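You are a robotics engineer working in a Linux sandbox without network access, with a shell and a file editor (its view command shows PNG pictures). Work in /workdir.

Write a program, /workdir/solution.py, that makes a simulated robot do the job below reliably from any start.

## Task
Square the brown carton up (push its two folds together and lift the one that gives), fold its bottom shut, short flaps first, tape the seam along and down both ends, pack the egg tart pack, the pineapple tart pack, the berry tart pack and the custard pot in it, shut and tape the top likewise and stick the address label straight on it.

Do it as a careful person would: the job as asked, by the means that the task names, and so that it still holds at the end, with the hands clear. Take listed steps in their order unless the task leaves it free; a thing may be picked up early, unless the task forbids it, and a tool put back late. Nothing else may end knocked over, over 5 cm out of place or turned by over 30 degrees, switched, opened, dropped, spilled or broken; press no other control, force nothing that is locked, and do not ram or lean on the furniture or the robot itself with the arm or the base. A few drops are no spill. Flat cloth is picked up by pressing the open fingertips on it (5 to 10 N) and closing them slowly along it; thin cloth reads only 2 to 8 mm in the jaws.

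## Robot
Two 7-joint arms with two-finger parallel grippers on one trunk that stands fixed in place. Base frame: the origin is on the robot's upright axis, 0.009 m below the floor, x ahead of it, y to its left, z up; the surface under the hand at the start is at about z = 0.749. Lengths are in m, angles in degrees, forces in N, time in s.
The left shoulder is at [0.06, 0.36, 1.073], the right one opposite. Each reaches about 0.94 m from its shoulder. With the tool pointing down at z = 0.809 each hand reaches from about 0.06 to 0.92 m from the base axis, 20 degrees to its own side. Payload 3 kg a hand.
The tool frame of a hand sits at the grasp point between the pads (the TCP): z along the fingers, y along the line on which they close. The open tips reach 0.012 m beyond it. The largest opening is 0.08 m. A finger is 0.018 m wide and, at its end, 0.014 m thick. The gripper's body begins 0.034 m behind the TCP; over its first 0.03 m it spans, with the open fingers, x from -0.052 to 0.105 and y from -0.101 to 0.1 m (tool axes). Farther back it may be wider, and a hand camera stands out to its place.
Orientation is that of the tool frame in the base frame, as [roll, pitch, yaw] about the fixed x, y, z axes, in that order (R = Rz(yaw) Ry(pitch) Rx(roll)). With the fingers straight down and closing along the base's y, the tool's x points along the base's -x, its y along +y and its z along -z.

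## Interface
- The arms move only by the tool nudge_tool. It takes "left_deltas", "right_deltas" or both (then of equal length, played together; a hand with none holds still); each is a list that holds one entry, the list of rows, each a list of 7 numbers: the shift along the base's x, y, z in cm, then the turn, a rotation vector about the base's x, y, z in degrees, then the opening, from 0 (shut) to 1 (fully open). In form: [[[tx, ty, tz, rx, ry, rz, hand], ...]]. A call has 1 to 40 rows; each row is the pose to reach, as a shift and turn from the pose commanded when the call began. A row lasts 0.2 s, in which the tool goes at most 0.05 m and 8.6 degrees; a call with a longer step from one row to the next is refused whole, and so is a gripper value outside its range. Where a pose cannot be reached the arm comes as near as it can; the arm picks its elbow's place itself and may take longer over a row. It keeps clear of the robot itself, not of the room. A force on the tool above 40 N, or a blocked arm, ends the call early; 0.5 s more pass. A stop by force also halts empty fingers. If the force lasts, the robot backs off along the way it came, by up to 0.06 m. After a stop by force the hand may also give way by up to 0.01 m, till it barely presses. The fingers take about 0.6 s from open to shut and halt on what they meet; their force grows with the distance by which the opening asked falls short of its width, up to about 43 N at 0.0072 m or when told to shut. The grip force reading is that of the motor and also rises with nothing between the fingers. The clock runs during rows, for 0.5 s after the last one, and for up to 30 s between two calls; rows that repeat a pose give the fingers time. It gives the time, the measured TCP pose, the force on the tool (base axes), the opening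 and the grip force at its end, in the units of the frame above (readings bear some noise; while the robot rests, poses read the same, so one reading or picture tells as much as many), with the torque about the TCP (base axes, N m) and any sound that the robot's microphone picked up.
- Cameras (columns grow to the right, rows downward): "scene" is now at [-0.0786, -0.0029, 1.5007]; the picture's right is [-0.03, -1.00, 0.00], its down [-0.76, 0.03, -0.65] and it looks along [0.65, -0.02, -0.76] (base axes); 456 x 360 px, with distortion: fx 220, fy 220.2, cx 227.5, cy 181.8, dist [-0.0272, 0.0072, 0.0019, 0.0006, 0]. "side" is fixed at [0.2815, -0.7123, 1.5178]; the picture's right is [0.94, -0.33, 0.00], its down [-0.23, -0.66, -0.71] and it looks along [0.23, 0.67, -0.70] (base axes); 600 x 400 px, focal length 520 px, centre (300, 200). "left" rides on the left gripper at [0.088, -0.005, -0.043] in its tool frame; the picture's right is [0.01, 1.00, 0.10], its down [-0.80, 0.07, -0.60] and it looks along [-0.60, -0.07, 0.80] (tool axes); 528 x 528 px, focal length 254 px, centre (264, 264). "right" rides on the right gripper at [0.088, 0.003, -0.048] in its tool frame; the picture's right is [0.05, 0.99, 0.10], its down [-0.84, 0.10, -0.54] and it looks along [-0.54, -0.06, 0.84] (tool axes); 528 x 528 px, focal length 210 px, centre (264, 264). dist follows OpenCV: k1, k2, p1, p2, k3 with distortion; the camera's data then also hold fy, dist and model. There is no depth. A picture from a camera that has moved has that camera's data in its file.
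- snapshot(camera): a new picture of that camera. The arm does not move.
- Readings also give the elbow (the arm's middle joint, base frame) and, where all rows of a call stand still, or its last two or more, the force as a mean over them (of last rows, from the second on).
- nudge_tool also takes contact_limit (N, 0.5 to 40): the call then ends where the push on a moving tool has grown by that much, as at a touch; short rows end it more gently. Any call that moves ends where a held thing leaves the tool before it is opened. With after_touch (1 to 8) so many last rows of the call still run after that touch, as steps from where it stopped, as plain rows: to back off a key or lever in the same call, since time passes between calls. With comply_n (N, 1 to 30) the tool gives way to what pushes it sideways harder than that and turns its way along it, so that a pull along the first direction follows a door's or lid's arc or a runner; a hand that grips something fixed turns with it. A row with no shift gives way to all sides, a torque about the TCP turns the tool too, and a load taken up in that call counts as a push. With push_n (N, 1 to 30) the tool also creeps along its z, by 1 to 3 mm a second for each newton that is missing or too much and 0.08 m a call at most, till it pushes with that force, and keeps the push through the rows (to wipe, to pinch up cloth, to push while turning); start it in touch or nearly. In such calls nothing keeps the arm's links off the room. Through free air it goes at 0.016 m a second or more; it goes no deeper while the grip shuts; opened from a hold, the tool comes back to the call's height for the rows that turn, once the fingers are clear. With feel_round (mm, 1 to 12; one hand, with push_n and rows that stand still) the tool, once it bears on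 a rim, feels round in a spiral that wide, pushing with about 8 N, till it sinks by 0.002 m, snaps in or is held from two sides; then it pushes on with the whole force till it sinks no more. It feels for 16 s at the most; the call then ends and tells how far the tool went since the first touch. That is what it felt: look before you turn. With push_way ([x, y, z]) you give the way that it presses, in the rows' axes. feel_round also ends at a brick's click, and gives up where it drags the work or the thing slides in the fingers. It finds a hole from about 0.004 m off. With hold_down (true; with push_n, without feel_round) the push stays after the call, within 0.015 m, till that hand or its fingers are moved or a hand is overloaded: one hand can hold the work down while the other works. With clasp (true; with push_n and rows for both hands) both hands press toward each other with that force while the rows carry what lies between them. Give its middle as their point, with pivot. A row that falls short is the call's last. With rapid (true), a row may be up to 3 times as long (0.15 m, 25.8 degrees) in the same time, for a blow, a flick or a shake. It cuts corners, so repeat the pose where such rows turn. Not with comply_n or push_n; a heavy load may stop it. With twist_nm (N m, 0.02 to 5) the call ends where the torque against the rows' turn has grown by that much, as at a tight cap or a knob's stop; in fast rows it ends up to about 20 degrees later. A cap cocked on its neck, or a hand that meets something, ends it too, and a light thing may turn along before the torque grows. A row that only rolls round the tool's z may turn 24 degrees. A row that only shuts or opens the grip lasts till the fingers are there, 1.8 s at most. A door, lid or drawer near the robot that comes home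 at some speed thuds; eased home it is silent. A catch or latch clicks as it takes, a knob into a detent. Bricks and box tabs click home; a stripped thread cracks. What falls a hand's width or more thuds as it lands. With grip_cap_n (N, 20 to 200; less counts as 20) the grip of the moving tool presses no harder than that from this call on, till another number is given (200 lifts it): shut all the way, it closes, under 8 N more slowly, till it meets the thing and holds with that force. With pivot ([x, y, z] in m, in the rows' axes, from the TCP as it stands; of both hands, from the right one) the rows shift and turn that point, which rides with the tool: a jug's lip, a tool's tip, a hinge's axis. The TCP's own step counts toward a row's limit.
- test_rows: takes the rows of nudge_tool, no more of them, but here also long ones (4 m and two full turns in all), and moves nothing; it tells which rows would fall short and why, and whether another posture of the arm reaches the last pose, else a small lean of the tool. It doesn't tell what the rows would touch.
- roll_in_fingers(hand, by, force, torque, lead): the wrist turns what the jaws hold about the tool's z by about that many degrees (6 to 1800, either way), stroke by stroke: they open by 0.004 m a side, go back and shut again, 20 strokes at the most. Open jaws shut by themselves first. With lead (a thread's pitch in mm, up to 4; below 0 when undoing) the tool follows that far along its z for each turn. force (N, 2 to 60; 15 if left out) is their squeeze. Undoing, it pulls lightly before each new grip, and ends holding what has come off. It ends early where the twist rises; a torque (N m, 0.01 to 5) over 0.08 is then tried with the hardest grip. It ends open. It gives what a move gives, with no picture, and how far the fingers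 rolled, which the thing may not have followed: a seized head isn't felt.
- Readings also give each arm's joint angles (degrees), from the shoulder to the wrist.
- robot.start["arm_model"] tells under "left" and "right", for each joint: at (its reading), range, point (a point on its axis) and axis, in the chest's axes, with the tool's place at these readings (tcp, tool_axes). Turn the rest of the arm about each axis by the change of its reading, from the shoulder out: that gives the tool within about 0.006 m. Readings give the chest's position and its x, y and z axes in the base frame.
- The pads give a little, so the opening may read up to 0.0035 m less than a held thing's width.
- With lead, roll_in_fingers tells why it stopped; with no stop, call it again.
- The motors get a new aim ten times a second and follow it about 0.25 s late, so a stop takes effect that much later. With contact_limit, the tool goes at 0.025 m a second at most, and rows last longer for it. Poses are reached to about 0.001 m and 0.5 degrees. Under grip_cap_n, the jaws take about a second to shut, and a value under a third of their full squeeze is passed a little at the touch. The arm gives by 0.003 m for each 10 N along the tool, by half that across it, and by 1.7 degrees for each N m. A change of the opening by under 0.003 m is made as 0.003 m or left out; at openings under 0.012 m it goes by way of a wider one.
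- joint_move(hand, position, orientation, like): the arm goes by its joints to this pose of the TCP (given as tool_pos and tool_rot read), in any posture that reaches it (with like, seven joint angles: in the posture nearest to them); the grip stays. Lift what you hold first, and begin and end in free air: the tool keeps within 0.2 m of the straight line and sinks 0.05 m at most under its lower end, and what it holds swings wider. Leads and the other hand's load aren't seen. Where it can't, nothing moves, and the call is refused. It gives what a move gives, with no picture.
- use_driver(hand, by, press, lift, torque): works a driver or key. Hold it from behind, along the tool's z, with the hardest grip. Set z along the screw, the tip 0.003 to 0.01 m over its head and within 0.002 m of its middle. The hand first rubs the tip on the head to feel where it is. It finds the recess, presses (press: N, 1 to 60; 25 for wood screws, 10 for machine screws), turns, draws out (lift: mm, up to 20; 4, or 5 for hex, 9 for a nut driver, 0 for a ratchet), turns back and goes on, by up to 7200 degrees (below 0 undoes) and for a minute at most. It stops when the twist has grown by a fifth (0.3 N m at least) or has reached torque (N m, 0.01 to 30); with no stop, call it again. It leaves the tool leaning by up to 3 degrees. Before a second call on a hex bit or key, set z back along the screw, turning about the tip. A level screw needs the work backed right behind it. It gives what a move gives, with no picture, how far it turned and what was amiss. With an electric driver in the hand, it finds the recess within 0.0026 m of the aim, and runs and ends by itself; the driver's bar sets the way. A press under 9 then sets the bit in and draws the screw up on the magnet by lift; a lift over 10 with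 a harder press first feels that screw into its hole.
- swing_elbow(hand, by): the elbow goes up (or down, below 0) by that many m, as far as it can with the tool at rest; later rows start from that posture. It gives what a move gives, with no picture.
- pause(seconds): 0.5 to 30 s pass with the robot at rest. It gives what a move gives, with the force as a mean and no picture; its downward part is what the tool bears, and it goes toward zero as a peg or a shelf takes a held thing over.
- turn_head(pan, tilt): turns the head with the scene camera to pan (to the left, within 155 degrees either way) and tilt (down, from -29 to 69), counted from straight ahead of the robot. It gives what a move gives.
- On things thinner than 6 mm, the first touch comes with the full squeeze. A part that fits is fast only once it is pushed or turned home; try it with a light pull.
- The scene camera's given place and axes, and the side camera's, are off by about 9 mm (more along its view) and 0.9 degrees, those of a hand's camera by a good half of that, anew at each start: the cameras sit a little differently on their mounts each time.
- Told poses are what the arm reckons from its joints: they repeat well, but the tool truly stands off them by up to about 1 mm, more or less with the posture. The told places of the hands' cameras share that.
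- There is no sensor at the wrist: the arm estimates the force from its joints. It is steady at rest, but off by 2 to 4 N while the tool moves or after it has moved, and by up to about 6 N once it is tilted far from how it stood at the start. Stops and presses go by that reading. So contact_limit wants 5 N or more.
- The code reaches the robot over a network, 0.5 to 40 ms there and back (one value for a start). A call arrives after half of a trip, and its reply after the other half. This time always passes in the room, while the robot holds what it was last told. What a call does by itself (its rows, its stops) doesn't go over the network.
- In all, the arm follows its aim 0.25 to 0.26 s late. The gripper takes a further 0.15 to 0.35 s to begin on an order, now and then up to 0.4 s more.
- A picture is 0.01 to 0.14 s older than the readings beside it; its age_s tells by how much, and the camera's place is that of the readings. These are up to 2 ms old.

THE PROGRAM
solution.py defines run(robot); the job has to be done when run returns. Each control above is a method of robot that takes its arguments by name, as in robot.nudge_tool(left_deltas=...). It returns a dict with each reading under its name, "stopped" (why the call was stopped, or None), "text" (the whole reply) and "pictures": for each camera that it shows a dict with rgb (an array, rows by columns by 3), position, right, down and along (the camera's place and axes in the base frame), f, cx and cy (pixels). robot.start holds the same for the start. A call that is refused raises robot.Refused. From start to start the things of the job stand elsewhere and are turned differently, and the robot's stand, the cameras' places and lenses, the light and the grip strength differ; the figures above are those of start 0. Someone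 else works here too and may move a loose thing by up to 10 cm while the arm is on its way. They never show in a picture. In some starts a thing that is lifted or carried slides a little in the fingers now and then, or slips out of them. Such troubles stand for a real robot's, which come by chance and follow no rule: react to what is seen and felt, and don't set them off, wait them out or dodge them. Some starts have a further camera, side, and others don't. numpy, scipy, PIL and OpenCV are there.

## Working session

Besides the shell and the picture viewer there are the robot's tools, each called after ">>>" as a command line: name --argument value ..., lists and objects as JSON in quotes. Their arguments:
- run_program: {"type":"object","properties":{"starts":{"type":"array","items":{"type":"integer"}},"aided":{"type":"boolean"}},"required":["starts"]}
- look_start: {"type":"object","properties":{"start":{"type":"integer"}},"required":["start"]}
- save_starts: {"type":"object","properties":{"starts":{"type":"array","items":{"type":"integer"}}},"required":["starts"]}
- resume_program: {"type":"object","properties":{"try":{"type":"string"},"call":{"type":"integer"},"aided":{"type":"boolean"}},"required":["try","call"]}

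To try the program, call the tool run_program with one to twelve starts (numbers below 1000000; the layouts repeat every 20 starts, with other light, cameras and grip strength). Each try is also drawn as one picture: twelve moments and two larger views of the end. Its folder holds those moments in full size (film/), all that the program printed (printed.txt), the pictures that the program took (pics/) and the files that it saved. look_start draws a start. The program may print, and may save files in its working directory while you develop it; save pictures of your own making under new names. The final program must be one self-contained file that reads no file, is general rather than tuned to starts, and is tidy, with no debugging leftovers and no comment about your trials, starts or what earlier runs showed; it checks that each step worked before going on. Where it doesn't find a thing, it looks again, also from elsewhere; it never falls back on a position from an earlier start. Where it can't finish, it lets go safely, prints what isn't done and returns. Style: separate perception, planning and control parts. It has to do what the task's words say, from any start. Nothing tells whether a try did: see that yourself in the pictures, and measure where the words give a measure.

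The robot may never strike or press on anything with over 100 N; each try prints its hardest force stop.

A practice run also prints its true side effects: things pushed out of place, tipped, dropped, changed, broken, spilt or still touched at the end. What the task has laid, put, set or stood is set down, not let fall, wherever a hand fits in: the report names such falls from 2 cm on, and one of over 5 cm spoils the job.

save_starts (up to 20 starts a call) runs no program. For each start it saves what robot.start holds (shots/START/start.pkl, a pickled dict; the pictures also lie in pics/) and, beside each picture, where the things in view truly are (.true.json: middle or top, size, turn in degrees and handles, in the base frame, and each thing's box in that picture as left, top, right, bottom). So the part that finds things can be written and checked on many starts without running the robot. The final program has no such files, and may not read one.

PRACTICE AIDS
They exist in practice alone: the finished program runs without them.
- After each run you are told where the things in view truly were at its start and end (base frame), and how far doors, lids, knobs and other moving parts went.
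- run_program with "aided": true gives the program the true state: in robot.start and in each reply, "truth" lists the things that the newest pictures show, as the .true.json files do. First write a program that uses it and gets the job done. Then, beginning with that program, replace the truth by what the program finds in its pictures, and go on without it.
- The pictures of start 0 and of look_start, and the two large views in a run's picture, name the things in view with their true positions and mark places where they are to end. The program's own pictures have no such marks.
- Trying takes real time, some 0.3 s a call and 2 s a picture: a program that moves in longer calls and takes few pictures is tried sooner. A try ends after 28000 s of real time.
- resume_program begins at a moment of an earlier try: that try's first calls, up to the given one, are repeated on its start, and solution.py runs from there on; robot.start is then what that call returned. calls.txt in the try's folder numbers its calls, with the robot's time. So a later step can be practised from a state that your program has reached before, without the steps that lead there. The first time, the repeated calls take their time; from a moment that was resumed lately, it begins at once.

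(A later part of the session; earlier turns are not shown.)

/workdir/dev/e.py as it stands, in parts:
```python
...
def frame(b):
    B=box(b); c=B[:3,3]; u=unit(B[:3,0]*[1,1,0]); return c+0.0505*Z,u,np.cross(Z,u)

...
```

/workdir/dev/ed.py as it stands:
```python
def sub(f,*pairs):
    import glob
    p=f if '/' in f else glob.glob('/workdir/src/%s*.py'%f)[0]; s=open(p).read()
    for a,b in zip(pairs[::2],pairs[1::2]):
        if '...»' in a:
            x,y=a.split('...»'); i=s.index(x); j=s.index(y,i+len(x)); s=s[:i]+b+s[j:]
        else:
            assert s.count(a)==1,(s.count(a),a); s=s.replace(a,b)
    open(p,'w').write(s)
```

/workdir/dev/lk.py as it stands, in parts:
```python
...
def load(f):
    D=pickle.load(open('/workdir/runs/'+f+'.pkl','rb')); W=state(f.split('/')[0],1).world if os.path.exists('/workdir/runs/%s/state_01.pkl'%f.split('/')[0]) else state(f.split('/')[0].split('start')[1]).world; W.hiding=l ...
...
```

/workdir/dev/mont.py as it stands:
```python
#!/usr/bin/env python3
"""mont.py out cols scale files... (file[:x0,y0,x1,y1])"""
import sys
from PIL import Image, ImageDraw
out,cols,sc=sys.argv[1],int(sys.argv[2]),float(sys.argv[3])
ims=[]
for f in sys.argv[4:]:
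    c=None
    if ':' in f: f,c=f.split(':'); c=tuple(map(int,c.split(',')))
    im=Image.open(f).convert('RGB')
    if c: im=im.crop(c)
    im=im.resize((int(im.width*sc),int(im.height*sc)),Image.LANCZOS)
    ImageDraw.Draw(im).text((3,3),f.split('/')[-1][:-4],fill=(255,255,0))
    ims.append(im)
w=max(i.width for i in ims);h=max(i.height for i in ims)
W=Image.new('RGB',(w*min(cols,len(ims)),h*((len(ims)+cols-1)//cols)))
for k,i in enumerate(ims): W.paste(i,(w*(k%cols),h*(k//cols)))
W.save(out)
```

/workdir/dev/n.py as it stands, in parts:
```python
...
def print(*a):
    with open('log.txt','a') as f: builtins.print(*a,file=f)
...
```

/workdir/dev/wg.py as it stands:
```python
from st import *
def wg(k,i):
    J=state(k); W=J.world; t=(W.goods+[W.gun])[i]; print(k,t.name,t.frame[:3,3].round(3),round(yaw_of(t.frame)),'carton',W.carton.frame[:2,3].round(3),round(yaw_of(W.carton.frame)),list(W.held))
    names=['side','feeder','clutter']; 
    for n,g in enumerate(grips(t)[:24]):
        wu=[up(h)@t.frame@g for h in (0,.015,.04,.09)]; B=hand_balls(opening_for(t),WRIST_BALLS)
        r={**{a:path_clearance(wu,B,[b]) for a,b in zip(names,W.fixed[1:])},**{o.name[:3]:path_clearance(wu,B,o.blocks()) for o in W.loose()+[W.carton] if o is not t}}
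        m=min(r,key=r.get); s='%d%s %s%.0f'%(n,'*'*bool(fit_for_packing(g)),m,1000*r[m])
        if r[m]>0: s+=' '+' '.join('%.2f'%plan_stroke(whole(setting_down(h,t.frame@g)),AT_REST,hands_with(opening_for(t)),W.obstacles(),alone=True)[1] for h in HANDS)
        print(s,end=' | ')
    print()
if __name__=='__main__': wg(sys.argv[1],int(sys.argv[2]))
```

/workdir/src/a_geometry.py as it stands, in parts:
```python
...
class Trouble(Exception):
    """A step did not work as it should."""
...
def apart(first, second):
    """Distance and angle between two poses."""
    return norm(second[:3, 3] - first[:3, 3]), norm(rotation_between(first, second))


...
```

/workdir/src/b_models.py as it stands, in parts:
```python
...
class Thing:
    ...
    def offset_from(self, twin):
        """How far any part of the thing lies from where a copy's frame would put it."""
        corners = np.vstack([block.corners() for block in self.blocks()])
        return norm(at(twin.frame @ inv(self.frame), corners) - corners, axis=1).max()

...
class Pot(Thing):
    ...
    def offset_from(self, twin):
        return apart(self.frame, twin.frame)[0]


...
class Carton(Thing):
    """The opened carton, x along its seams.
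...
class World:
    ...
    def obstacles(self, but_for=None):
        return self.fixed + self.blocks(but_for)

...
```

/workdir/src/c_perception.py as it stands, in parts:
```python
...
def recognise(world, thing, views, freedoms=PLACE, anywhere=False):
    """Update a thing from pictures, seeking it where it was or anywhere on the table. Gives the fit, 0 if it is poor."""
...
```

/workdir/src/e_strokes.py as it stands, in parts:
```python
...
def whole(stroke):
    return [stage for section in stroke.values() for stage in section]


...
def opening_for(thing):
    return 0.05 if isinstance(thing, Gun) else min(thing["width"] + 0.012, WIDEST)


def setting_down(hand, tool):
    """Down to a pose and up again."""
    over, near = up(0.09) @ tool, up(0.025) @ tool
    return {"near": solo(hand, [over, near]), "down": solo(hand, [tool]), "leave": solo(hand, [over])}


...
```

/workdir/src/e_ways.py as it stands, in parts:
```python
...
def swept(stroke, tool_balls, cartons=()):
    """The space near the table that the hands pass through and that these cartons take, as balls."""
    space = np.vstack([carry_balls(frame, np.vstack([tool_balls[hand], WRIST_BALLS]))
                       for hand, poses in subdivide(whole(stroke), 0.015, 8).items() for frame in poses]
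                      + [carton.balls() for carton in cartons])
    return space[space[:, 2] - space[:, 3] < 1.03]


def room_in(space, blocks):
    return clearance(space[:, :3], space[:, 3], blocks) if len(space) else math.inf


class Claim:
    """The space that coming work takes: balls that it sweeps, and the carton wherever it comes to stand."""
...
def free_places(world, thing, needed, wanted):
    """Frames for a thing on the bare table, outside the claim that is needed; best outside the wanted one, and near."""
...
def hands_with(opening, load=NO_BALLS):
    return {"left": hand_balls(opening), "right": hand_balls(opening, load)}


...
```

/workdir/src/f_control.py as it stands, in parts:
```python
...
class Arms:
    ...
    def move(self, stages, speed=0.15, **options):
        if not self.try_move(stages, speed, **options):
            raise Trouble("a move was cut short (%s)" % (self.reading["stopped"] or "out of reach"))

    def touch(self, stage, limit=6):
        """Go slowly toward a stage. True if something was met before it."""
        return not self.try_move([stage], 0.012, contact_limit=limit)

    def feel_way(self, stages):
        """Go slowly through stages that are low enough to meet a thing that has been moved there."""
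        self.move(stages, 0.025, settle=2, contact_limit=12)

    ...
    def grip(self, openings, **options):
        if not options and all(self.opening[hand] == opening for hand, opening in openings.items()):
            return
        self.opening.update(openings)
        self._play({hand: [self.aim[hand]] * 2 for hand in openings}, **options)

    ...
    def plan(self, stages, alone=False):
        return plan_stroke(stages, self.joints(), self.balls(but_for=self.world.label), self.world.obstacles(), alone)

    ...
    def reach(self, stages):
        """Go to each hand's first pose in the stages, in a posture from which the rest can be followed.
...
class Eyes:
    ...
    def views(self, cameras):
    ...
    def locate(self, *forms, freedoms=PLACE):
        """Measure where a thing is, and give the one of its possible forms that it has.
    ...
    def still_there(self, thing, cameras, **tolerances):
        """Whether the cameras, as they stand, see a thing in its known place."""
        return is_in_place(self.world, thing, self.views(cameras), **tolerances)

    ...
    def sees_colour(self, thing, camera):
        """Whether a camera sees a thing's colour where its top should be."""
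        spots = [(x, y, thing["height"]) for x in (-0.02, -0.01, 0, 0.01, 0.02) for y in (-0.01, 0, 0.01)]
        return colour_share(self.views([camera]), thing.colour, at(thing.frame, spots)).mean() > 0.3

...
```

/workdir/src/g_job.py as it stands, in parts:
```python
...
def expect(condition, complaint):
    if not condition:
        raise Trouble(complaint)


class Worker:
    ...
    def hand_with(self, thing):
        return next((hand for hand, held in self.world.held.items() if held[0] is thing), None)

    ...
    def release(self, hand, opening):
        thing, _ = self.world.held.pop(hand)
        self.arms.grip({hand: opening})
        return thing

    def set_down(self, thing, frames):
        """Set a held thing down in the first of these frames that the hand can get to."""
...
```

View /workdir/v/a.png

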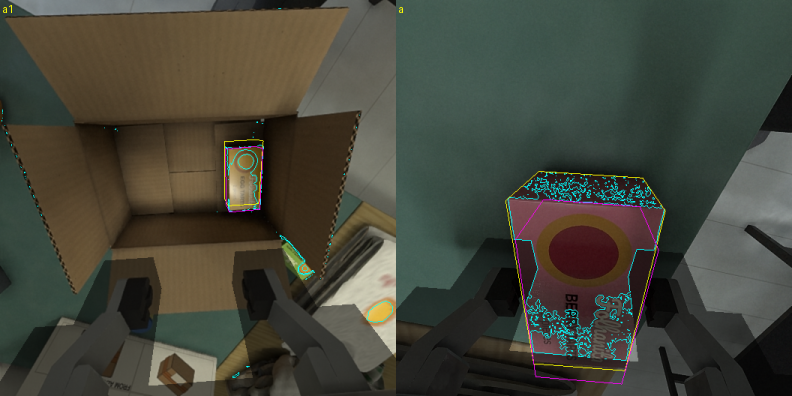

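```bash
cd /workdir/dev && python3 - <<'E'
from ed import sub
sub('f_','''    def sees_colour(...»    def measure_tape''','')
sub('g_','''        if not (recognise(world, thing, self.eyes.views([hand])) or self.eyes.sees_colour(thing, hand)):
            world.packed.remove(thing)
            raise Trouble("the %s is not to be seen in the carton" % thing.name)
''','''        if not self.eyes.still_there(thing, [hand], least_fit=0.75 * GOOD_FIT, within=0.025):
            self.eyes.locate(thing)
            if any(abs(at(inv(world.carton.frame), thing.frame[:3, 3])[:2]) > Carton.HALF):
                world.packed.remove(thing)
                raise Trouble("the %s is not in the carton" % thing.name)
''','''        expect(self.eyes.still_there(thing, [hand]), "the %s has been moved" % thing.name)
''','''        self.keep_eye_on(thing, [hand])
''','''        expect(self.eyes.still_there(thing, [hand]), "the %s is not between the fingers" % thing.name)
''','''        self.keep_eye_on(thing, [hand])
''','''        expect(self.eyes.still_there(blank, CAMERAS, within=0.025), "the carton has been moved")
''','''        self.keep_eye_on(blank, CAMERAS)
''','''    def begin(self''','''    def keep_eye_on(self, thing, cameras):
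        """Stop if a thing seems moved from close by, unless a better look has since shown it in that very place."""
        if not (self.doubted and thing.offset_from(self.doubted) < 0.006 or self.eyes.still_there(thing, cameras, within=0.022)):
            self.doubted = thing.but()
            raise Trouble("the %s has been moved" % thing.name)

    def begin(self''','''lie if the move under way fails
''','''lie if the move under way fails
        self.doubted = None        # the thing that last seemed moved, where it was thought to be
        self.bad_places = []       # where setting a thing down has failed
''','''        for frame in frames:
            stroke = setting_down(...»                arms.feel_way''','''        for limit, frame in itertools.chain(itertools.product([0.5], frames[:60]), itertools.product([0.9], frames)):
            stroke = setting_down(hand, up(-0.002) @ frame @ world.held[hand][1])
            if (all(apart(frame, bad)[0] > 0.04 for bad in self.bad_places[1:])
                    and room_in(swept(stroke, hands_with(opening_for(thing))), world.obstacles()[1:]) > 0.002
                    and arms.plan(whole(stroke), alone=True)[1] < limit):
                self.bad_places.append(frame)
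                arms.reach(whole(stroke))
''','''                self.release(hand, opening_for(thing)).frame = frame
''','''                self.release(hand, opening_for(thing)).frame, self.bad_places = frame, []
''','''        self.bad_places = []       # where setting a thing down has failed
''','''        self.bad_places = []       # where setting the held thing down has failed; the first gets a second chance
''')
sub('b_','self.goods + [self.gun] if thing not in away','[self.gun] + self.goods if thing not in away')
E
./dr 36 37 38 25 26 27 20 29; ./lg 079_start36 1 1 200 | grep -c .;  ./ov 079 25 37 38; grep -h taped ../runs/079*/log.txt | tr '\n' ' '
```

```text
079_start37 W[0. 0.] L[ 0. 30.]-64 T0,-64 |1 >tap >pin >ber 20s |2 >cus |6 >tap |16 >tap |19 >tap t853 (64s)
079_start36 W[0. 0.] L[-30.  50.]-64 T0,-64 |1 >tap >pin >ber >cus 23s |6 >tap |16 >tap |18 >tap |19 >tap t886 (72s)
079_start38 W[-15. -40.] L[-15.  30.]-84 T0,-64 |1 >tap >egg 12s |6 >tap |16 >tap |19 >tap t849 (56s)
079_start25 W[ 15. -40.] L[ 0. 30.]-74 T0,-74 |1 >tap >egg 12s |2 >tap |6 >tap |16 >tap |19 >tap t843 (65s)
071_start26 W[ 15. -20.] L[ 0. 30.]-64 T0,-64 |1 >tap >egg >cus 15s |2 >ber |6 >tap |16 >tap |19 >tap t858 (61s)
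071_start27 W[0. 0.] L[ 0. 30.]-64 T0,-64 |1 >tap >ber |2 >egg >pin >ber 21s |6 >tap |16 >tap |19 >tap t894 (72s)
070_start20 W[  0. -60.] L[ 0. 30.]-84 T25,-74 |1 >tap >egg 13s |2 >pin |6 >tap |16 >tap |19 >tap t882 (79s)
071_start29 W[ 15. -20.] L[-15.  30.]-64 T0,-64 |1 >tap >cus |2 >egg |6 >tap |16 >tap |18 >tap |19 >tap t874 (63s)
67
--- 25
6: ~slid tape gun [ 3. -5. 1.] tilt 91 (90)
6: ~slid tape gun [ 2. -0. -3.] tilt 1 (0)
11: .418 move([leave],0.1) R[1,-1,2] w52.0 !{'row 4 (right hand): the held thing left the tool'}
12: ~slid berry tar [ 3. 1. -1.] tilt 4 (4)
16: ~slid tape gun [ 2. -5. 1.] tilt 91 (90)
16: ~slid tape gun [ 1. -1. -2.] tilt 1 (0)
17: .684 touch(*[lower],limit=10) L[0,1,1] w59.6 R[2,-1,1] w59.9 !{'row 4 (left hand): touch'}
18: .730 touch(down,limit=10) L[1,1,1] w29.7 !{'row 5 (left hand): touch'}
--- 37
12: ~slid berry tar [ 2. 0. -6.] tilt 36 (36)
12: ~slid berry tar [-1. -0. 2.] tilt 4 (4)
17: .659 touch(*[lower],limit=10) L[-3,1,0] w60.4 R[1,2,1] w60.0 !{'row 3 (left hand): touch'}
--- 38
6: reach cost 0.80
8: .302 touch(*[lower],limit=10) L[1,1,0] w59.9 R[1,0,0] w59.9 !{'row 8 (left hand): touch'}
17: .626 touch(*[lower],limit=10) L[0,2,0] w59.9 R[1,0,1] w59.9 !{'row 3 (left hand): touch'}
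18: still#670 carton 0.48 off 16 err -0.3,0.9,-0.1 ! NO
 taped 124/124  taped 124/124  taped 50/50  taped 40/50  taped 124/124  taped 124/124  taped 50/50  taped 40/50  taped 124/124  taped 124/124  taped 50/50  taped 50/50  taped 124/124  taped 124/124  taped 50/50  taped 48/50  taped 124/124  taped 124/124  taped 50/50  taped 48/50  taped 124/124  taped 124/124  taped 50/50  taped 48/50  taped 124/124  taped 124/124  taped 50/50  taped 48/50  taped 124/124  taped 124/124  taped 50/50  taped 50/50 
```

```bash
cd /workdir/dev && python3 - <<'E'
from ed import sub
sub('g_','''    def set_down(self, thing, frames):...»    def recover''','''    def set_down(self, thing, *choices):
        """Set a held thing down in one of these lists of frames: in the first frame that the hand gets to well."""
        arms, world, hand = self.arms, self.world, self.hand_with(thing)
        for limit, frame in ((limit, frame) for frames in choices for limit, most in ((0.5, 60), (0.9, None))
                             for frame in frames[:most]):
            stroke = setting_down(hand, up(-0.002) @ frame @ world.held[hand][1])
            if (all(apart(frame, bad)[0] > 0.02 for bad in self.bad_places[1:])
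                    and room_in(swept(stroke, hands_with(opening_for(thing))), world.obstacles()[1:]) > 0.002
                    and arms.plan(whole(stroke), alone=True)[1] < limit):
                break
        else:
            raise Trouble("there is no place for the " + thing.name)
        self.bad_places.append(frame)
        arms.reach(whole(stroke))
        arms.feel_way(stroke["near"])
        arms.touch(*stroke["down"])
        self.release(thing, opening_for(thing))
        thing.frame, self.bad_places = frame, []
        arms.move(stroke["leave"])
        if not recognise(world, thing, self.eyes.views([hand])):
            self.eyes.locate(thing)

''','''    def release(self, hand, opening):
        thing, _ = self.world.held.pop(hand)
        self.arms.grip({hand: opening})
        return thing
''','''    def release(self, thing, opening):
        hand = self.hand_with(thing)
        expect(hand, "the %s has slipped out" % thing.name)
        del self.world.held[hand]
        self.arms.grip({hand: opening})
''','''        world.packed.append(self.release(hand, thing["width"] + 0.01))
''','''        self.release(thing, thing["width"] + 0.01)
        world.packed.append(thing)
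''','self.release(hand, 0.04)','self.release(thing, 0.04)',
'self.set_down(gun, own_place + free_places(self.world, gun, Claim(), self.work_space) + [self.gun_place])','self.set_down(gun, own_place, free_places(self.world, gun, Claim(), self.work_space), [self.gun_place])',
'''            self.set_down(gun, [self.gun_at_home.frame] + free_places(world, gun, Claim(), Claim()))
''','''            near_home = sorted(free_places(world, gun, Claim(), Claim()), key=lambda frame: gun.but(frame).offset_from(home))
            self.set_down(gun, [home.frame], near_home)
''','''        arms, world, gun = self.arms, self.world, self.world.gun
''','''        arms, world, gun, home = self.arms, self.world, self.world.gun, self.gun_at_home
''','if self.gun_at_home and (self.hand_with(gun) or gun.offset_from(self.gun_at_home) > 0.02):','if home and (self.hand_with(gun) or gun.offset_from(home) > 0.02):','expect(gun.offset_from(self.gun_at_home) < 0.03','expect(gun.offset_from(home) < 0.04')
E
./dr 36 39; ./go 0 99 "" 3
```

```text
079_start39 W[ 15. -20.] L[ 0. 30.]-64 T0,-64 |1 >tap >pin |6 >tap |13 TROUBLE no hand can get at the custard pot <pack put_in take take expect> t505 (36s)
079_start36 W[0. 0.] L[-30.  50.]-64 T0,-64 |1 >tap >pin >ber >cus 24s |6 >tap |16 >tap |18 >tap |19 >tap t886 (73s)
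```

>>> run_program --starts '[54,56,59,40,41,42]' --aided true

```text
start 54: the program ran to its end; ended at 860 s after 558 calls; force stops 0; side effects: custard pot was let fall 4 cm into its place; picture: runs/080_start54/film.png
truly, at the start (base frame, m): egg tart pack middle [0.573, 0.277, 0.765], turned 68.0 degrees; brown carton inside top [0.626, 0.061, 0.831], turned -125.0 degrees; pineapple tart pack middle [0.696, 0.249, 0.765], turned -139.0 degrees; berry tart pack middle [0.452, 0.233, 0.765], turned 99.0 degrees; custard pot middle [0.778, 0.228, 0.775], turned 102.0 degrees; address label middle [0.863, -0.335, 0.823], turned -102.0 degrees; red tape gun middle [0.624, -0.322, 0.777], turned -9.0 degrees; brown carton back top flap middle [0.645, -0.148, 0.759], turned to 0.0 degrees (shut 90.0, open 0.0); brown carton back wall middle [0.57, -0.096, 0.759], turned to 178.0 degrees (shut 90.0, open 0.0); folded white t-shirt middle [0.614, 0.519, 0.797], turned -91.0 degrees; folded white t-shirt middle [0.625, 0.527, 0.776], turned -90.0 degrees; label feeder middle [0.888, -0.34, 0.785], turned -102.0 degrees; brown carton front top flap middle [0.737, -0.018, 0.749], turned to 0.0 degrees (shut 90.0, open 0.0); brown carton back bottom flap middle [0.496, -0.043, 0.759], turned to 0.0 degrees (shut 90.0, open 0.0); folded white t-shirt middle [0.621, 0.518, 0.757], turned -92.0 degrees; brown carton left top flap middle [0.757, 0.017, 0.756], turned to 0.0 degrees (shut 90.0, open 0.0)
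truly, at the end (base frame, m): brown carton middle [0.61, -0.041, 0.8], turned -64.0 degrees; egg tart pack middle [0.499, -0.003, 0.772], turned -145.0 degrees; brown carton inside top [0.537, -0.077, 0.755], turned -64.0 degrees; pineapple tart pack middle [0.577, -0.149, 0.772], turned -155.0 degrees; berry tart pack middle [0.541, -0.078, 0.769], turned 27.0 degrees; custard pot middle [0.867, 0.321, 0.774], turned 90.0 degrees; address label middle [0.863, -0.335, 0.823], turned -102.0 degrees; folded white t-shirt middle [0.614, 0.519, 0.797], turned -91.0 degrees; folded white t-shirt middle [0.625, 0.527, 0.776], turned -90.0 degrees; folded white t-shirt middle [0.621, 0.518, 0.757], turned -92.0 degrees
truly, parts that move: brown carton back top flap turns from 90 (shut) to 0 (open) degrees: 0 at the start, -89.2 to 0.9 on the way, -51.4 at the end; brown carton back wall turns from 90 (shut) to 0 (open) degrees: 178 at the start, 45 to 178 on the way, 91.2 at the end; brown carton front top flap turns from 90 (shut) to 0 (open) degrees: 0 at the start, -88.2 to 0.9 on the way, -50.7 at the end; brown carton back bottom flap turns from 90 (shut) to 0 (open) degrees: 0 at the start, 0 to 90.3 on the way, 90.2 at the end; brown carton left top flap turns from 90 (shut) to 0 (open) degrees: 0 at the start, 0 to 0 on the way, -0 at the end; brown carton left wall turns from 90 (shut) to 0 (open) degrees: 2 at the start, 2 to 135 on the way, 88.8 at the end; brown carton front bottom flap turns from 90 (shut) to 0 (open) degrees: 0 at the start, 0 to 90.3 on the way, 90.2 at the end; brown carton left bottom flap turns from 90 (shut) to 0 (open) degrees: 0 at the start, 0 to 145.3 on the way, 89.9 at the end
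Trouble: the berry tart pack has been moved.
Trouble: a move was cut short (stopped in row 5 (left hand): the held thing left the tool; the commanded pose is now the measured one).
Trouble: the custard pot is not to be seen.
Trouble: the custard pot is not to be seen.
gave up at 13 pack item 4 of 4

start 56: the program ran to its end; ended at 1310 s after 778 calls; force stops 0; side effects: none; picture: runs/080_start56/film.png
truly, at the start (base frame, m): brown carton middle [0.473, -0.025, 0.738], turned -85.0 degrees; egg tart pack middle [0.32, 0.179, 0.755], turned 76.0 degrees; brown carton inside top [0.428, -0.029, 0.82], turned -85.0 degrees; pineapple tart pack middle [0.437, 0.175, 0.755], turned -5.0 degrees; berry tart pack middle [0.695, -0.012, 0.755], turned 99.0 degrees; custard pot middle [0.549, 0.128, 0.763], turned 94.0 degrees; address label middle [0.735, -0.339, 0.812], turned -105.0 degrees; folded white t-shirt middle [0.473, 0.45, 0.786], turned -88.0 degrees; folded white t-shirt middle [0.483, 0.458, 0.765], turned -87.0 degrees; folded white t-shirt middle [0.48, 0.449, 0.746], turned -89.0 degrees; brown carton back wall middle [0.487, -0.184, 0.748], turned to 178.0 degrees (shut 90.0, open 0.0); brown carton back top flap middle [0.578, -0.176, 0.748], turned to 0.0 degrees (shut 90.0, open 0.0); brown carton back bottom flap middle [0.396, -0.192, 0.748], turned to 0.0 degrees (shut 90.0, open 0.0); red tape gun middle [0.487, -0.379, 0.766], turned 17.0 degrees; white t-shirt middle [0.802, 0.452, 0.782], its own corners (two of the hem, then the upper outer ends) [[0.902, 0.413, 0.738], [0.87, 0.43, 0.738], [0.898, 0.495, 0.767], [0.897, 0.481, 0.74]], the middle of its top edge [0.743, 0.471, 0.815], 12% lying open;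 brown carton left top flap middle [0.556, 0.023, 0.745], turned to 0.0 degrees (shut 90.0, open 0.0)
truly, at the end (base frame, m): brown carton middle [0.59, 0.024, 0.789], turned -22.0 degrees; egg tart pack middle [0.475, -0.015, 0.762], turned 68.0 degrees; brown carton inside top [0.559, -0.052, 0.744], turned -22.0 degrees; pineapple tart pack middle [0.634, -0.077, 0.762], turned 65.0 degrees; berry tart pack middle [0.564, -0.049, 0.758], turned 68.0 degrees; custard pot middle [0.564, -0.05, 0.803], turned -25.0 degrees; address label middle [0.543, -0.091, 0.842], turned -112.0 degrees; folded white t-shirt middle [0.473, 0.45, 0.786], turned -88.0 degrees
truly, parts that move: brown carton back wall turns from 90 (shut) to 0 (open) degrees: 178 at the start, 45 to 178 on the way, 90.6 at the end; brown carton back top flap turns from 90 (shut) to 0 (open) degrees: 0 at the start, -88.5 to 90.3 on the way, 90.2 at the end; brown carton back bottom flap turns from 90 (shut) to 0 (open) degrees: 0 at the start, 0 to 90.3 on the way, 90 at the end; brown carton left top flap turns from 90 (shut) to 0 (open) degrees: 0 at the start, 0 to 119.7 on the way, 89.9 at the end; brown carton left wall turns from 90 (shut) to 0 (open) degrees: 2 at the start, 2 to 135 on the way, 89.4 at the end; brown carton front top flap turns from 90 (shut) to 0 (open) degrees: 0 at the start, -87.1 to 90.3 on the way, 90.2 at the end; brown carton left bottom flap turns from 90 (shut) to 0 (open) degrees: 0 at the start, 0 to 146.3 on the way, 89.7 at the end; brown carton front bottom flap turns from 90 (shut) to 0 (open) degrees: 0 at the start, 0 to 90.3 on the way, 90 at the end
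Trouble: a move was cut short (stopped in row 7 (right hand): the force on the tool changed by as much as was asked; the commanded pose now lies on the row's line, as far along as the tool got).

start 59: the program ran to its end; ended at 754 s after 496 calls; force stops 0; side effects: none; picture: runs/080_start59/film.png
truly, at the start (base frame, m): brown carton middle [0.658, -0.056, 0.742], turned -90.0 degrees; egg tart pack middle [0.532, 0.154, 0.756], turned -87.0 degrees; brown carton inside top [0.613, -0.056, 0.823], turned -90.0 degrees; pineapple tart pack middle [0.639, 0.127, 0.756], turned -111.0 degrees; berry tart pack middle [0.743, 0.162, 0.756], turned -91.0 degrees; custard pot middle [0.867, -0.081, 0.767], turned 55.0 degrees; address label middle [0.874, -0.458, 0.815], turned -60.0 degrees; red tape gun middle [0.62, -0.434, 0.769], turned 5.0 degrees; folded white t-shirt middle [0.685, 0.389, 0.789], turned -93.0 degrees; brown carton right bottom flap middle [0.572, -0.257, 0.745], turned to -0.0 degrees (shut 90.0, open 0.0); brown carton left bottom flap middle [0.57, -0.017, 0.748], turned to 0.0 degrees (shut 90.0, open 0.0); brown carton right wall middle [0.659, -0.256, 0.745], turned to 2.0 degrees (shut 90.0, open 0.0); folded white t-shirt middle [0.697, 0.397, 0.769], turned -92.0 degrees; brown carton back bottom flap middle [0.568, -0.217, 0.751], turned to 0.0 degrees (shut 90.0, open 0.0); brown carton back wall middle [0.659, -0.216, 0.751], turned to 178.0 degrees (shut 90.0, open 0.0); brown carton left wall middle [0.658, -0.016, 0.748], turned to 2.0 degrees (shut 90.0, open 0.0)
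truly, at the end (base frame, m): brown carton middle [0.619, -0.043, 0.792], turned -64.0 degrees; egg tart pack middle [0.513, -0.004, 0.763], turned 28.0 degrees; brown carton inside top [0.545, -0.078, 0.748], turned -64.0 degrees; pineapple tart pack middle [0.587, -0.15, 0.763], turned 25.0 degrees; berry tart pack middle [0.55, -0.078, 0.76], turned -153.0 degrees; custard pot middle [0.867, -0.081, 0.767], turned 55.0 degrees; address label middle [0.874, -0.458, 0.815], turned -60.0 degrees; brown carton left top flap middle [0.493, 0.029, 0.88], turned to 0.0 degrees (shut 90.0, open 0.0); brown carton back top flap middle [0.445, -0.132, 0.869], turned to -50.9 degrees (shut 90.0, open 0.0); brown carton right top flap middle [0.6, -0.19, 0.88], turned to -0.0 degrees (shut 90.0, open 0.0); brown carton front top flap middle [0.647, -0.029, 0.869], turned to -50.3 degrees (shut 90.0, open 0.0); brown carton left wall middle [0.493, 0.029, 0.792], turned to 88.6 degrees (shut 90.0, open 0.0); brown carton back wall middle [0.473, -0.118, 0.792], turned to 91.4 degrees (shut 90.0, open 0.0); brown carton right wall middle [0.6, -0.19, 0.792], turned to 88.6 degrees (shut 90.0, open 0.0); brown carton left bottom flap middle [0.511, -0.007, 0.746], turned to 89.9 degrees (shut 90.0, open 0.0); brown carton right bottom flap middle [0.581, -0.153, 0.746], turned to 89.9 degrees (shut 90.0, open 0.0)
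truly, parts that move: brown carton right bottom flap turns from 90 (shut) to 0 (open) degrees: -0 at the start, -0 to 146.3 on the way, 89.9 at the end; brown carton left bottom flap turns from 90 (shut) to 0 (open) degrees: 0 at the start, 0 to 146.3 on the way, 89.9 at the end; brown carton right wall turns from 90 (shut) to 0 (open) degrees: 2 at the start, 2 to 135 on the way, 88.6 at the end; brown carton back bottom flap turns from 90 (shut) to 0 (open) degrees: 0 at the start, 0 to 90.3 on the way, 90.2 at the end; brown carton back wall turns from 90 (shut) to 0 (open) degrees: 178 at the start, 45 to 178 on the way, 91.4 at the end; brown carton left wall turns from 90 (shut) to 0 (open) degrees: 2 at the start, 2 to 135 on the way, 88.6 at the end; brown carton right top flap turns from 90 (shut) to 0 (open) degrees: -0 at the start, -0 to -0 on the way, -0 at the end; brown carton back top flap turns from 90 (shut) to 0 (open) degrees: 0 at the start, -88.3 to 1.1 on the way, -50.9 at the end
Trouble: the egg tart pack has been moved.
Trouble: no hand can get at the custard pot.
Trouble: no hand can get at the custard pot.
Trouble: no hand can get at the custard pot.
gave up at 13 pack item 4 of 4

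start 40: the program ran to its end; ended at 1234 s after 764 calls; force stops 0; side effects: none; picture: runs/080_start40/film.png
truly, at the start (base frame, m): brown carton middle [0.434, -0.007, 0.75], turned -62.0 degrees; egg tart pack middle [0.351, 0.189, 0.766], turned -105.0 degrees; brown carton inside top [0.394, -0.027, 0.832], turned -62.0 degrees; pineapple tart pack middle [0.645, 0.089, 0.766], turned -126.0 degrees; berry tart pack middle [0.508, 0.256, 0.766], turned -88.0 degrees; custard pot middle [0.601, 0.258, 0.777], turned -129.0 degrees; address label middle [0.776, -0.291, 0.824], turned -74.0 degrees; red tape gun middle [0.548, -0.327, 0.778], turned -4.0 degrees; brown carton back wall middle [0.508, -0.148, 0.76], turned to 178.0 degrees (shut 90.0, open 0.0); brown carton back bottom flap middle [0.427, -0.191, 0.76], turned to 0.0 degrees (shut 90.0, open 0.0); brown carton back top flap middle [0.589, -0.106, 0.76], turned to 0.0 degrees (shut 90.0, open 0.0); folded white t-shirt middle [0.449, 0.48, 0.798], turned -86.0 degrees; folded white t-shirt middle [0.459, 0.489, 0.777], turned -85.0 degrees; folded white t-shirt middle [0.456, 0.479, 0.758], turned -87.0 degrees; brown carton left top flap middle [0.493, 0.069, 0.757], turned to 0.0 degrees (shut 90.0, open 0.0); label feeder middle [0.801, -0.284, 0.786], turned -74.0 degrees
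truly, at the end (base frame, m): brown carton middle [0.591, 0.024, 0.801], turned -23.0 degrees; egg tart pack middle [0.477, -0.015, 0.773], turned -112.0 degrees; brown carton inside top [0.559, -0.051, 0.756], turned -23.0 degrees; pineapple tart pack middle [0.638, -0.08, 0.773], turned -114.0 degrees; berry tart pack middle [0.562, -0.049, 0.769], turned -112.0 degrees; custard pot middle [0.559, -0.054, 0.815], turned -156.0 degrees; address label middle [0.544, -0.088, 0.853], turned -113.0 degrees; folded white t-shirt middle [0.449, 0.48, 0.798], turned -86.0 degrees; folded white t-shirt middle [0.459, 0.489, 0.777], turned -85.0 degrees
truly, parts that move: brown carton back wall turns from 90 (shut) to 0 (open) degrees: 178 at the start, 45 to 178 on the way, 90.5 at the end; brown carton back bottom flap turns from 90 (shut) to 0 (open) degrees: 0 at the start, 0 to 90.3 on the way, 90 at the end; brown carton back top flap turns from 90 (shut) to 0 (open) degrees: 0 at the start, -88.8 to 90.3 on the way, 90.2 at the end; brown carton left top flap turns from 90 (shut) to 0 (open) degrees: 0 at the start, 0 to 120.8 on the way, 89.9 at the end; brown carton front top flap turns from 90 (shut) to 0 (open) degrees: 0 at the start, -87.6 to 90.3 on the way, 90.2 at the end; brown carton left wall turns from 90 (shut) to 0 (open) degrees: 2 at the start, 2 to 135 on the way, 89.5 at the end; brown carton left bottom flap turns from 90 (shut) to 0 (open) degrees: 0 at the start, 0 to 146.5 on the way, 89.7 at the end; brown carton front bottom flap turns from 90 (shut) to 0 (open) degrees: 0 at the start, 0 to 90.3 on the way, 90 at the end
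Trouble: a move was cut short (stopped in row 5 (left hand): the held thing left the tool; the commanded pose is now the measured one).

start 41: the program ran to its end; ended at 1154 s after 729 calls; force stops 0; side effects: none; picture: runs/080_start41/film.png
truly, at the start (base frame, m): brown carton middle [0.565, -0.039, 0.744], turned -87.0 degrees; egg tart pack middle [0.348, 0.138, 0.76], turned -85.0 degrees; brown carton inside top [0.521, -0.042, 0.826], turned -87.0 degrees; pineapple tart pack middle [0.554, 0.201, 0.76], turned -95.0 degrees; berry tart pack middle [0.47, 0.199, 0.76], turned -107.0 degrees; custard pot middle [0.655, 0.175, 0.77], turned -89.0 degrees; address label middle [0.781, -0.382, 0.818], turned -98.0 degrees; brown carton back bottom flap middle [0.483, -0.204, 0.754], turned to 0.0 degrees (shut 90.0, open 0.0); brown carton back wall middle [0.574, -0.199, 0.754], turned to 178.0 degrees (shut 90.0, open 0.0); brown carton right bottom flap middle [0.489, -0.244, 0.747], turned to -0.0 degrees (shut 90.0, open 0.0); brown carton front bottom flap middle [0.474, -0.045, 0.744], turned to 0.0 degrees (shut 90.0, open 0.0); folded white t-shirt middle [0.521, 0.426, 0.792], turned -92.0 degrees; brown carton left bottom flap middle [0.475, -0.004, 0.751], turned to 0.0 degrees (shut 90.0, open 0.0); brown carton back top flap middle [0.666, -0.194, 0.754], turned to 0.0 degrees (shut 90.0, open 0.0); brown carton left wall middle [0.563, 0.001, 0.751], turned to 2.0 degrees (shut 90.0, open 0.0); folded white t-shirt middle [0.532, 0.434, 0.771], turned -91.0 degrees
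truly, at the end (base frame, m): brown carton middle [0.606, 0.014, 0.795], turned -35.0 degrees; egg tart pack middle [0.49, 0.001, 0.767], turned -121.0 degrees; brown carton inside top [0.56, -0.053, 0.75], turned -35.0 degrees; pineapple tart pack middle [0.632, -0.1, 0.767], turned 53.0 degrees; berry tart pack middle [0.559, -0.05, 0.764], turned 54.0 degrees; custard pot middle [0.557, -0.053, 0.809], turned -79.0 degrees; address label middle [0.538, -0.088, 0.848], turned -124.0 degrees
truly, parts that move: brown carton back bottom flap turns from 90 (shut) to 0 (open) degrees: 0 at the start, 0 to 90.3 on the way, 90 at the end; brown carton back wall turns from 90 (shut) to 0 (open) degrees: 178 at the start, 45 to 178 on the way, 90.5 at the end; brown carton right bottom flap turns from 90 (shut) to 0 (open) degrees: -0 at the start, -0 to 145.1 on the way, 89.7 at the end; brown carton front bottom flap turns from 90 (shut) to 0 (open) degrees: 0 at the start, 0 to 90.3 on the way, 90 at the end; brown carton left bottom flap turns from 90 (shut) to 0 (open) degrees: 0 at the start, 0 to 146.2 on the way, 89.7 at the end; brown carton back top flap turns from 90 (shut) to 0 (open) degrees: 0 at the start, -86.8 to 90.1 on the way, 90 at the end; brown carton left wall turns from 90 (shut) to 0 (open) degrees: 2 at the start, 2 to 135 on the way, 89.5 at the end; brown carton right top flap turns from 90 (shut) to 0 (open) degrees: -0 at the start, -0 to 116.8 on the way, 89.8 at the end
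Trouble: the berry tart pack is no longer where it was.

start 42: the program ran to its end; ended at 1467 s after 954 calls; force stops 1, the hardest at 47 N; side effects: tape gun is still touched; picture: runs/080_start42/film.png
truly, at the start (base frame, m): brown carton middle [0.407, -0.009, 0.741], turned -87.0 degrees; egg tart pack middle [0.458, 0.231, 0.757], turned -73.0 degrees; brown carton inside top [0.363, -0.011, 0.823], turned -87.0 degrees; pineapple tart pack middle [0.633, 0.213, 0.757], turned -71.0 degrees; berry tart pack middle [0.359, 0.208, 0.757], turned 90.0 degrees; custard pot middle [0.668, 0.09, 0.77], turned 62.0 degrees; address label middle [0.732, -0.376, 0.814], turned -89.0 degrees; brown carton back top flap middle [0.506, -0.164, 0.751], turned to 0.0 degrees (shut 90.0, open 0.0); red tape gun middle [0.522, -0.368, 0.768], turned 53.0 degrees; folded white t-shirt middle [0.52, 0.458, 0.788], turned -94.0 degrees; brown carton back wall middle [0.415, -0.169, 0.751], turned to 178.0 degrees (shut 90.0, open 0.0); folded white t-shirt middle [0.531, 0.465, 0.768], turned -93.0 degrees; folded white t-shirt middle [0.527, 0.456, 0.748], turned -95.0 degrees; brown carton left top flap middle [0.493, 0.035, 0.748], turned to 0.0 degrees (shut 90.0, open 0.0); brown carton back bottom flap middle [0.324, -0.173, 0.751], turned to 0.0 degrees (shut 90.0, open 0.0); brown carton left wall middle [0.405, 0.031, 0.748], turned to 2.0 degrees (shut 90.0, open 0.0)
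truly, at the end (base frame, m): brown carton middle [0.62, -0.049, 0.792], turned -62.0 degrees; egg tart pack middle [0.509, -0.007, 0.764], turned -152.0 degrees; pineapple tart pack middle [0.589, -0.155, 0.764], turned 25.0 degrees; berry tart pack middle [0.548, -0.088, 0.76], turned -154.0 degrees; custard pot middle [0.548, -0.094, 0.808], turned 90.0 degrees; address label middle [0.732, -0.376, 0.814], turned -89.0 degrees; red tape gun middle [0.301, -0.558, 1.176], turned 155.0 degrees; brown carton left top flap middle [0.51, -0.016, 0.838], turned to 90.0 degrees (shut 90.0, open 0.0); brown carton left wall middle [0.491, 0.019, 0.792], turned to 89.5 degrees (shut 90.0, open 0.0); brown carton front top flap middle [0.584, -0.068, 0.842], turned to 90.3 degrees (shut 90.0, open 0.0); brown carton back top flap middle [0.512, -0.108, 0.842], turned to 90.3 degrees (shut 90.0, open 0.0); brown carton back wall middle [0.476, -0.127, 0.792], turned to 90.5 degrees (shut 90.0, open 0.0); brown carton left bottom flap middle [0.51, -0.016, 0.745], turned to 89.7 degrees (shut 90.0, open 0.0); brown carton right top flap middle [0.586, -0.16, 0.838], turned to 90.0 degrees (shut 90.0, open 0.0); brown carton front bottom flap middle [0.584, -0.068, 0.741], turned to 90.0 degrees (shut 90.0, open 0.0); brown carton back bottom flap middle [0.512, -0.108, 0.741], turned to 90.0 degrees (shut 90.0, open 0.0)
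truly, parts that move: brown carton back top flap turns from 90 (shut) to 0 (open) degrees: 0 at the start, -87.4 to 90.3 on the way, 90.3 at the end; brown carton back wall turns from 90 (shut) to 0 (open) degrees: 178 at the start, 45.1 to 178 on the way, 90.5 at the end; brown carton left top flap turns from 90 (shut) to 0 (open) degrees: 0 at the start, 0 to 117 on the way, 90 at the end; brown carton back bottom flap turns from 90 (shut) to 0 (open) degrees: 0 at the start, 0 to 90.3 on the way, 90 at the end; brown carton left wall turns from 90 (shut) to 0 (open) degrees: 2 at the start, 2 to 134.9 on the way, 89.5 at the end; brown carton front top flap turns from 90 (shut) to 0 (open) degrees: 0 at the start, -86.7 to 90.3 on the way, 90.3 at the end; brown carton front bottom flap turns from 90 (shut) to 0 (open) degrees: 0 at the start, 0 to 90.3 on the way, 90 at the end; brown carton left bottom flap turns from 90 (shut) to 0 (open) degrees: 0 at the start, 0 to 146.7 on the way, 89.7 at the end
Trouble: a move was cut short (stopped in row 11 (right hand): the force on the tool passed its limit at 47 N (the readings are from after the stop); the commanded pose is now the measured one).
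Trouble: the carton is no longer where it was.
Trouble: no free way for the arm.
Trouble: the carton is no longer where it was.
Trouble: the carton is no longer where it was.
Trouble: a long flap has sprung back.
Trouble: no free way for the arm.
Trouble: the tape does not cover the seam and both ends.
Trouble: the carton is no longer where it was.
gave up at 16 tape the top
```

```bash
cd /workdir/dev; ./ov 080 42 56; ./lg 080_start54 13 13 | head -24; python3 wg.py d39 3 | head -c 100; sed -i 's/\[:24\]/[int(sys.argv[3]) if len(sys.argv)>3 else 0:][:16]/' wg.py; python3 wg.py d39 3 24
```

```text
--- 42
1: .105 move([bend],0.05) R[4,-2,3] w50.0 !{'row 11 (right hand):  47 N 
1: see#113 flat cart lrs 0.18 0.28 0.10 0.36 moved 0 err -148.3,15.9,0.1 ! FAILED
1: see#113 flat cart lrs 0.18 0.28 0.10 0.36 moved 0 err -148.3,15.9,0.1 ! FAILED
1: see#113 carton lrs 0.49 0.50 0.48 0.24 moved 0 err -16.7,16.2,-0.5 ! FAILED
1: see#121 flat cart lrs 0.18 0.42 0.32 0.36 moved 0 err -148.3,15.9,0.1 ! FAILED
1: see#121 flat cart lrs 0.18 0.42 0.32 0.36 moved 0 err -148.3,15.9,0.1 ! FAILED
2: .174 touch(*[lower],limit=10) L[-2,2,1] w60.0 R[2,4,1] w59.6 !{'row 7 (right hand): touch'}
3: see#208 carton lrs 0.46 moved 0 err -0.9,0.4,0.3 ! FAILED
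3: see#208 carton lrs 0.46 0.46 0.27 0.26 moved 0 err -0.9,0.4,0.3 ! FAILED
4: still#222 carton 0.71 off 23 err 10.6,1.3,-0.7 ! NO
4: see#228 carton lrs 0.50 moved 0 err 10.6,1.3,-0.7 ! FAILED
4: see#228 carton lrs 0.50 0.50 0.33 0.27 moved 0 err 10.6,1.3,-0.7 ! FAILED
6: still#304 carton 0.55 off 11 err -3.9,1.1,0.1 ! NO
6:!! Trouble: the carton is no longer where it was.
6:!! Trouble: no free way for the arm.
7: still#410 carton 0.71 off 11 err 2.9,-0.2,-0.3 ! NO
7:!! Trouble: the carton is no longer where it was.
9: still#489 carton 0.54 off 11 err 5.8,-0.2,-0.2 ! NO
9: see#513 carton lrs 0.55 moved 0 err 5.5,0.5,0.1 top+y=-50 top-y=-50 ! FAILED
10: still#532 carton 0.65 off 13 err 7.2,1.1,0.2 ! NO
10:!! Trouble: the carton is no longer where it was.
10: see#576 carton lrs 0.51 moved 0 err 10.5,3.3,-1.8 ! FAILED
11: still#594 carton 0.62 off 18 err 7.2,1.6,0.1 ! NO
11: see#628 carton lrs 0.54 moved 0 err -6.2,2.5,0.5 ! FAILED
11: see#628 carton lrs 0.54 0.54 0.18 0.20 moved 0 err -6.2,2.5,0.5 ! FAILED
12: still#654 carton 0.56 off 11 err 0.8,1.5,-1.7 ! NO
13: see#713 carton lrs 0.53 moved 0 err 7.0,1.1,-0.1 ! FAILED
14: still#721 carton 0.48 off 3 err 6.6,1.0,-0.1 ! NO
15: still#752 carton 0.57 off 15 err 1.8,-0.8,-2.5 ! NO
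15:!! Trouble: a long flap has sprung back.
16: ~slid tape gun [-0. 9. -0.] tilt 87 (91)
16: ~slid tape gun [-3. 13. 1.] tilt 82 (91)
16:!! Trouble: no free way for the arm.
16: ~slid tape gun [ 2. -1. 4.] tilt 85 (90)
16:!! Trouble: the tape does not cover the seam and both ends.
16: ~slid tape gun [-0. -1. -1.] tilt 0 (1)
16: still#934 carton 0.69 off 13 err -3.3,-0.2,0.0 ! NO
16:!! Trouble: the carton is no longer where it was.
16:!!! gave up 3 attempts have failed
--- 56
1: .120 feel_way([near]) R[1,-2,0] w50.8g10 !{'row 7 (right hand): touch'}
1: ~slid custard p [ 2. -1. 2.] tilt 10 (0)
2: .189 touch(*[lower],limit=10) L[0,2,0] w60.0 R[0,-4,0] w59.7 !{'row 8 (left hand): touch'}
13: ~slid custard p [ 1. -0. 0.] tilt 0 (0)
18: .744 touch(down,limit=10) L[1,1,1] w29.9 !{'row 5 (left hand): touch'}
== 13 pack item 4 of 4 @494 t794 (1008s)
 still#500 custard p 0.85 off 0 err -0.7,1.0,-0.0 
 .501 feel_way([near]) L[0,0,1] w66.6 ftf-51 
 still#503 custard p 0.95 off 1 err -0.7,1.0,-0.0 
 .504 expect(not touch(*[down],limit=10 L[0,0,1] w66.6 ftf-51 
 still#506 custard p 0.79 off 1 err -0.7,1.0,-0.0 
 .507 grip({hand: thing[width] - SQUEEZE L[0,0,1] w51.4g12 ftf-51 
 .508 leave L[0,1,0] w48.2 ftf-51 !{'stopped': 'row 5 (left hand): the held thing left the tool'}
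!! Trouble: a move was cut short (stopped in row 5 (left hand): the held thing left the tool; the commanded pose is now the measured one).
 .513 world.carton = eyes.locate(world.c L[0,0,0] w80.0 R[0,1,1] w80.0 ktf-51 ftf-51 
 see#517 carton lrs 0.90 moved 0 err 0.2,0.0,0.6 
 see#526 custard p ls 0.00 moved 0 err -22.0,58.2,-0.0 ! FAILED
 see#526 custard p ls 0.00 moved 0 err -22.0,58.2,-0.0 ! FAILED
 see#530 custard p ls 0.00 moved 0 err -22.0,58.2,-0.0 ! FAILED
 see#530 custard p ls 0.00 moved 0 err -22.0,58.2,-0.0 ! FAILED
 see#530 custard p ls 0.00 moved 0 err -22.0,58.2,-0.0 ! FAILED
 see#534 custard p ls 0.00 moved 0 err -22.0,58.2,-0.0 ! FAILED
 see#534 custard p ls 0.00 moved 0 err -22.0,58.2,-0.0 ! FAILED
 see#534 custard p ls 0.00 moved 0 err -22.0,58.2,-0.0 ! FAILED
!! Trouble: the custard pot is not to be seen.
 see#541 carton lrs 0.89 moved 0 err 0.3,0.1,0.6 
 see#550 custard p ls 0.00 moved 0 err -22.0,58.2,-0.0 ! FAILED
 see#550 custard p ls 0.00 moved 0 err -22.0,58.2,-0.0 ! FAILED
 see#554 custard p ls 0.00 moved 0 err -22.0,58.2,-0.0 ! FAILED
d39 custard pot [ 0.867 -0.081  0.741] 2 carton [ 0.537 -0.1  ] -64 []
0* clutter67 inf inf | 1* clud39 custard pot [ 0.867 -0.081  0.741] 2 carton [ 0.537 -0.1  ] -64 []
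0 car41 inf 1.41 | 1 car47 inf 0.95 | 2 clutter43 inf inf | 3 clutter45 inf inf | 4 clutter54 inf inf | 5 clutter42 inf inf | 6 clutter47 inf inf | 7 car46 inf inf | 
```

```bash
cd /workdir/dev && python3 lk.py 080_start54/look_0526 && mv ../v/a.png ../v/a1.png && python3 lk.py 080_start42/look_0228 && mv ../v/a.png ../v/a2.png && python3 mont.py ../v/a.png 1 1 ../v/a2.png ../v/a1.png; ./lg 080_start42 0 1 | head -3;  ./lg 080_start42 1 1 | grep -B9 "47 N" | head -10; python3 -c "
import pickle
from st import *
print(pickle.load(open('/workdir/runs/080_start54/look_0526.pkl','rb'))['T']['custard pot'])"
```

```text
080_start54/look_0526 0.00 err -22.0,58.2,-0.0
080_start42/look_0228 0.50 err -9.2,1.0,-0.4 | guess 1.8,1.4,-0.7 -> 0.50 -7.3,1.4,-0.4 | guess -15.6,-34.7,-30.7 -> 0.33 -17.1,-15.6,-14.5 | guess -29.9,27.7,59.3 -> 0.27 -9.3,40.4,44.6
== 0 find the things @0 t0 (0s)
 h 0.7402 (0.7390) work [ 0.548 -0.078] egg 0.0,0.5,-0.0 pin 0.4,0.1,0.6 ber -0.3,-0.2,-0.4 cus -0.4,-0.2,-0.0 tap -0.0,-0.7,-0.7 add 0.3,0.1,-0.1 fla 0.1,0.1,0.1
== 1 square the carton up @42 t49 (97s)
 see#85 berry tar r 0.96 moved 1 err -0.3,-0.7,0.4 
 still#94 flat cart 0.69 off 7 err 0.1,0.1,0.1 
 .95 feel_way([near][:-1]) L[0,-1,1] w50.0 R[2,1,2] w50.0 
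 still#99 flat cart 0.56 off 7 err 0.1,0.1,0.1 
 .100 near][-1: L[-1,0,0] w50.0 R[0,2,1] w50.0 
 .101 lift L[-1,6,2] w50.0 R[1,-4,0] w50.0 lw30 
 .102 raise L[-3,5,1] w50.0 R[1,-6,22] w50.0 lw106 
 .103 make way][:1 L[-1,0,0] w50.0 lw100 
 .104 make way][1: L[-2,0,1] w50.0 lw100 
 .105 bend R[4,-2,3] w50.0 lw134 !{'stopped': 'row 11 (right hand): the force on the tool passed its limit at 47 N (the readings are from after the stop)'}
{'name': 'custard pot', 'centre': [0.867, 0.321, 0.774], 'size': [0.054, 0.054, 0.054], 'yaw': 90.0, 'tilt': 87, 'foot_top_z': [0.735, 0.812]}
```

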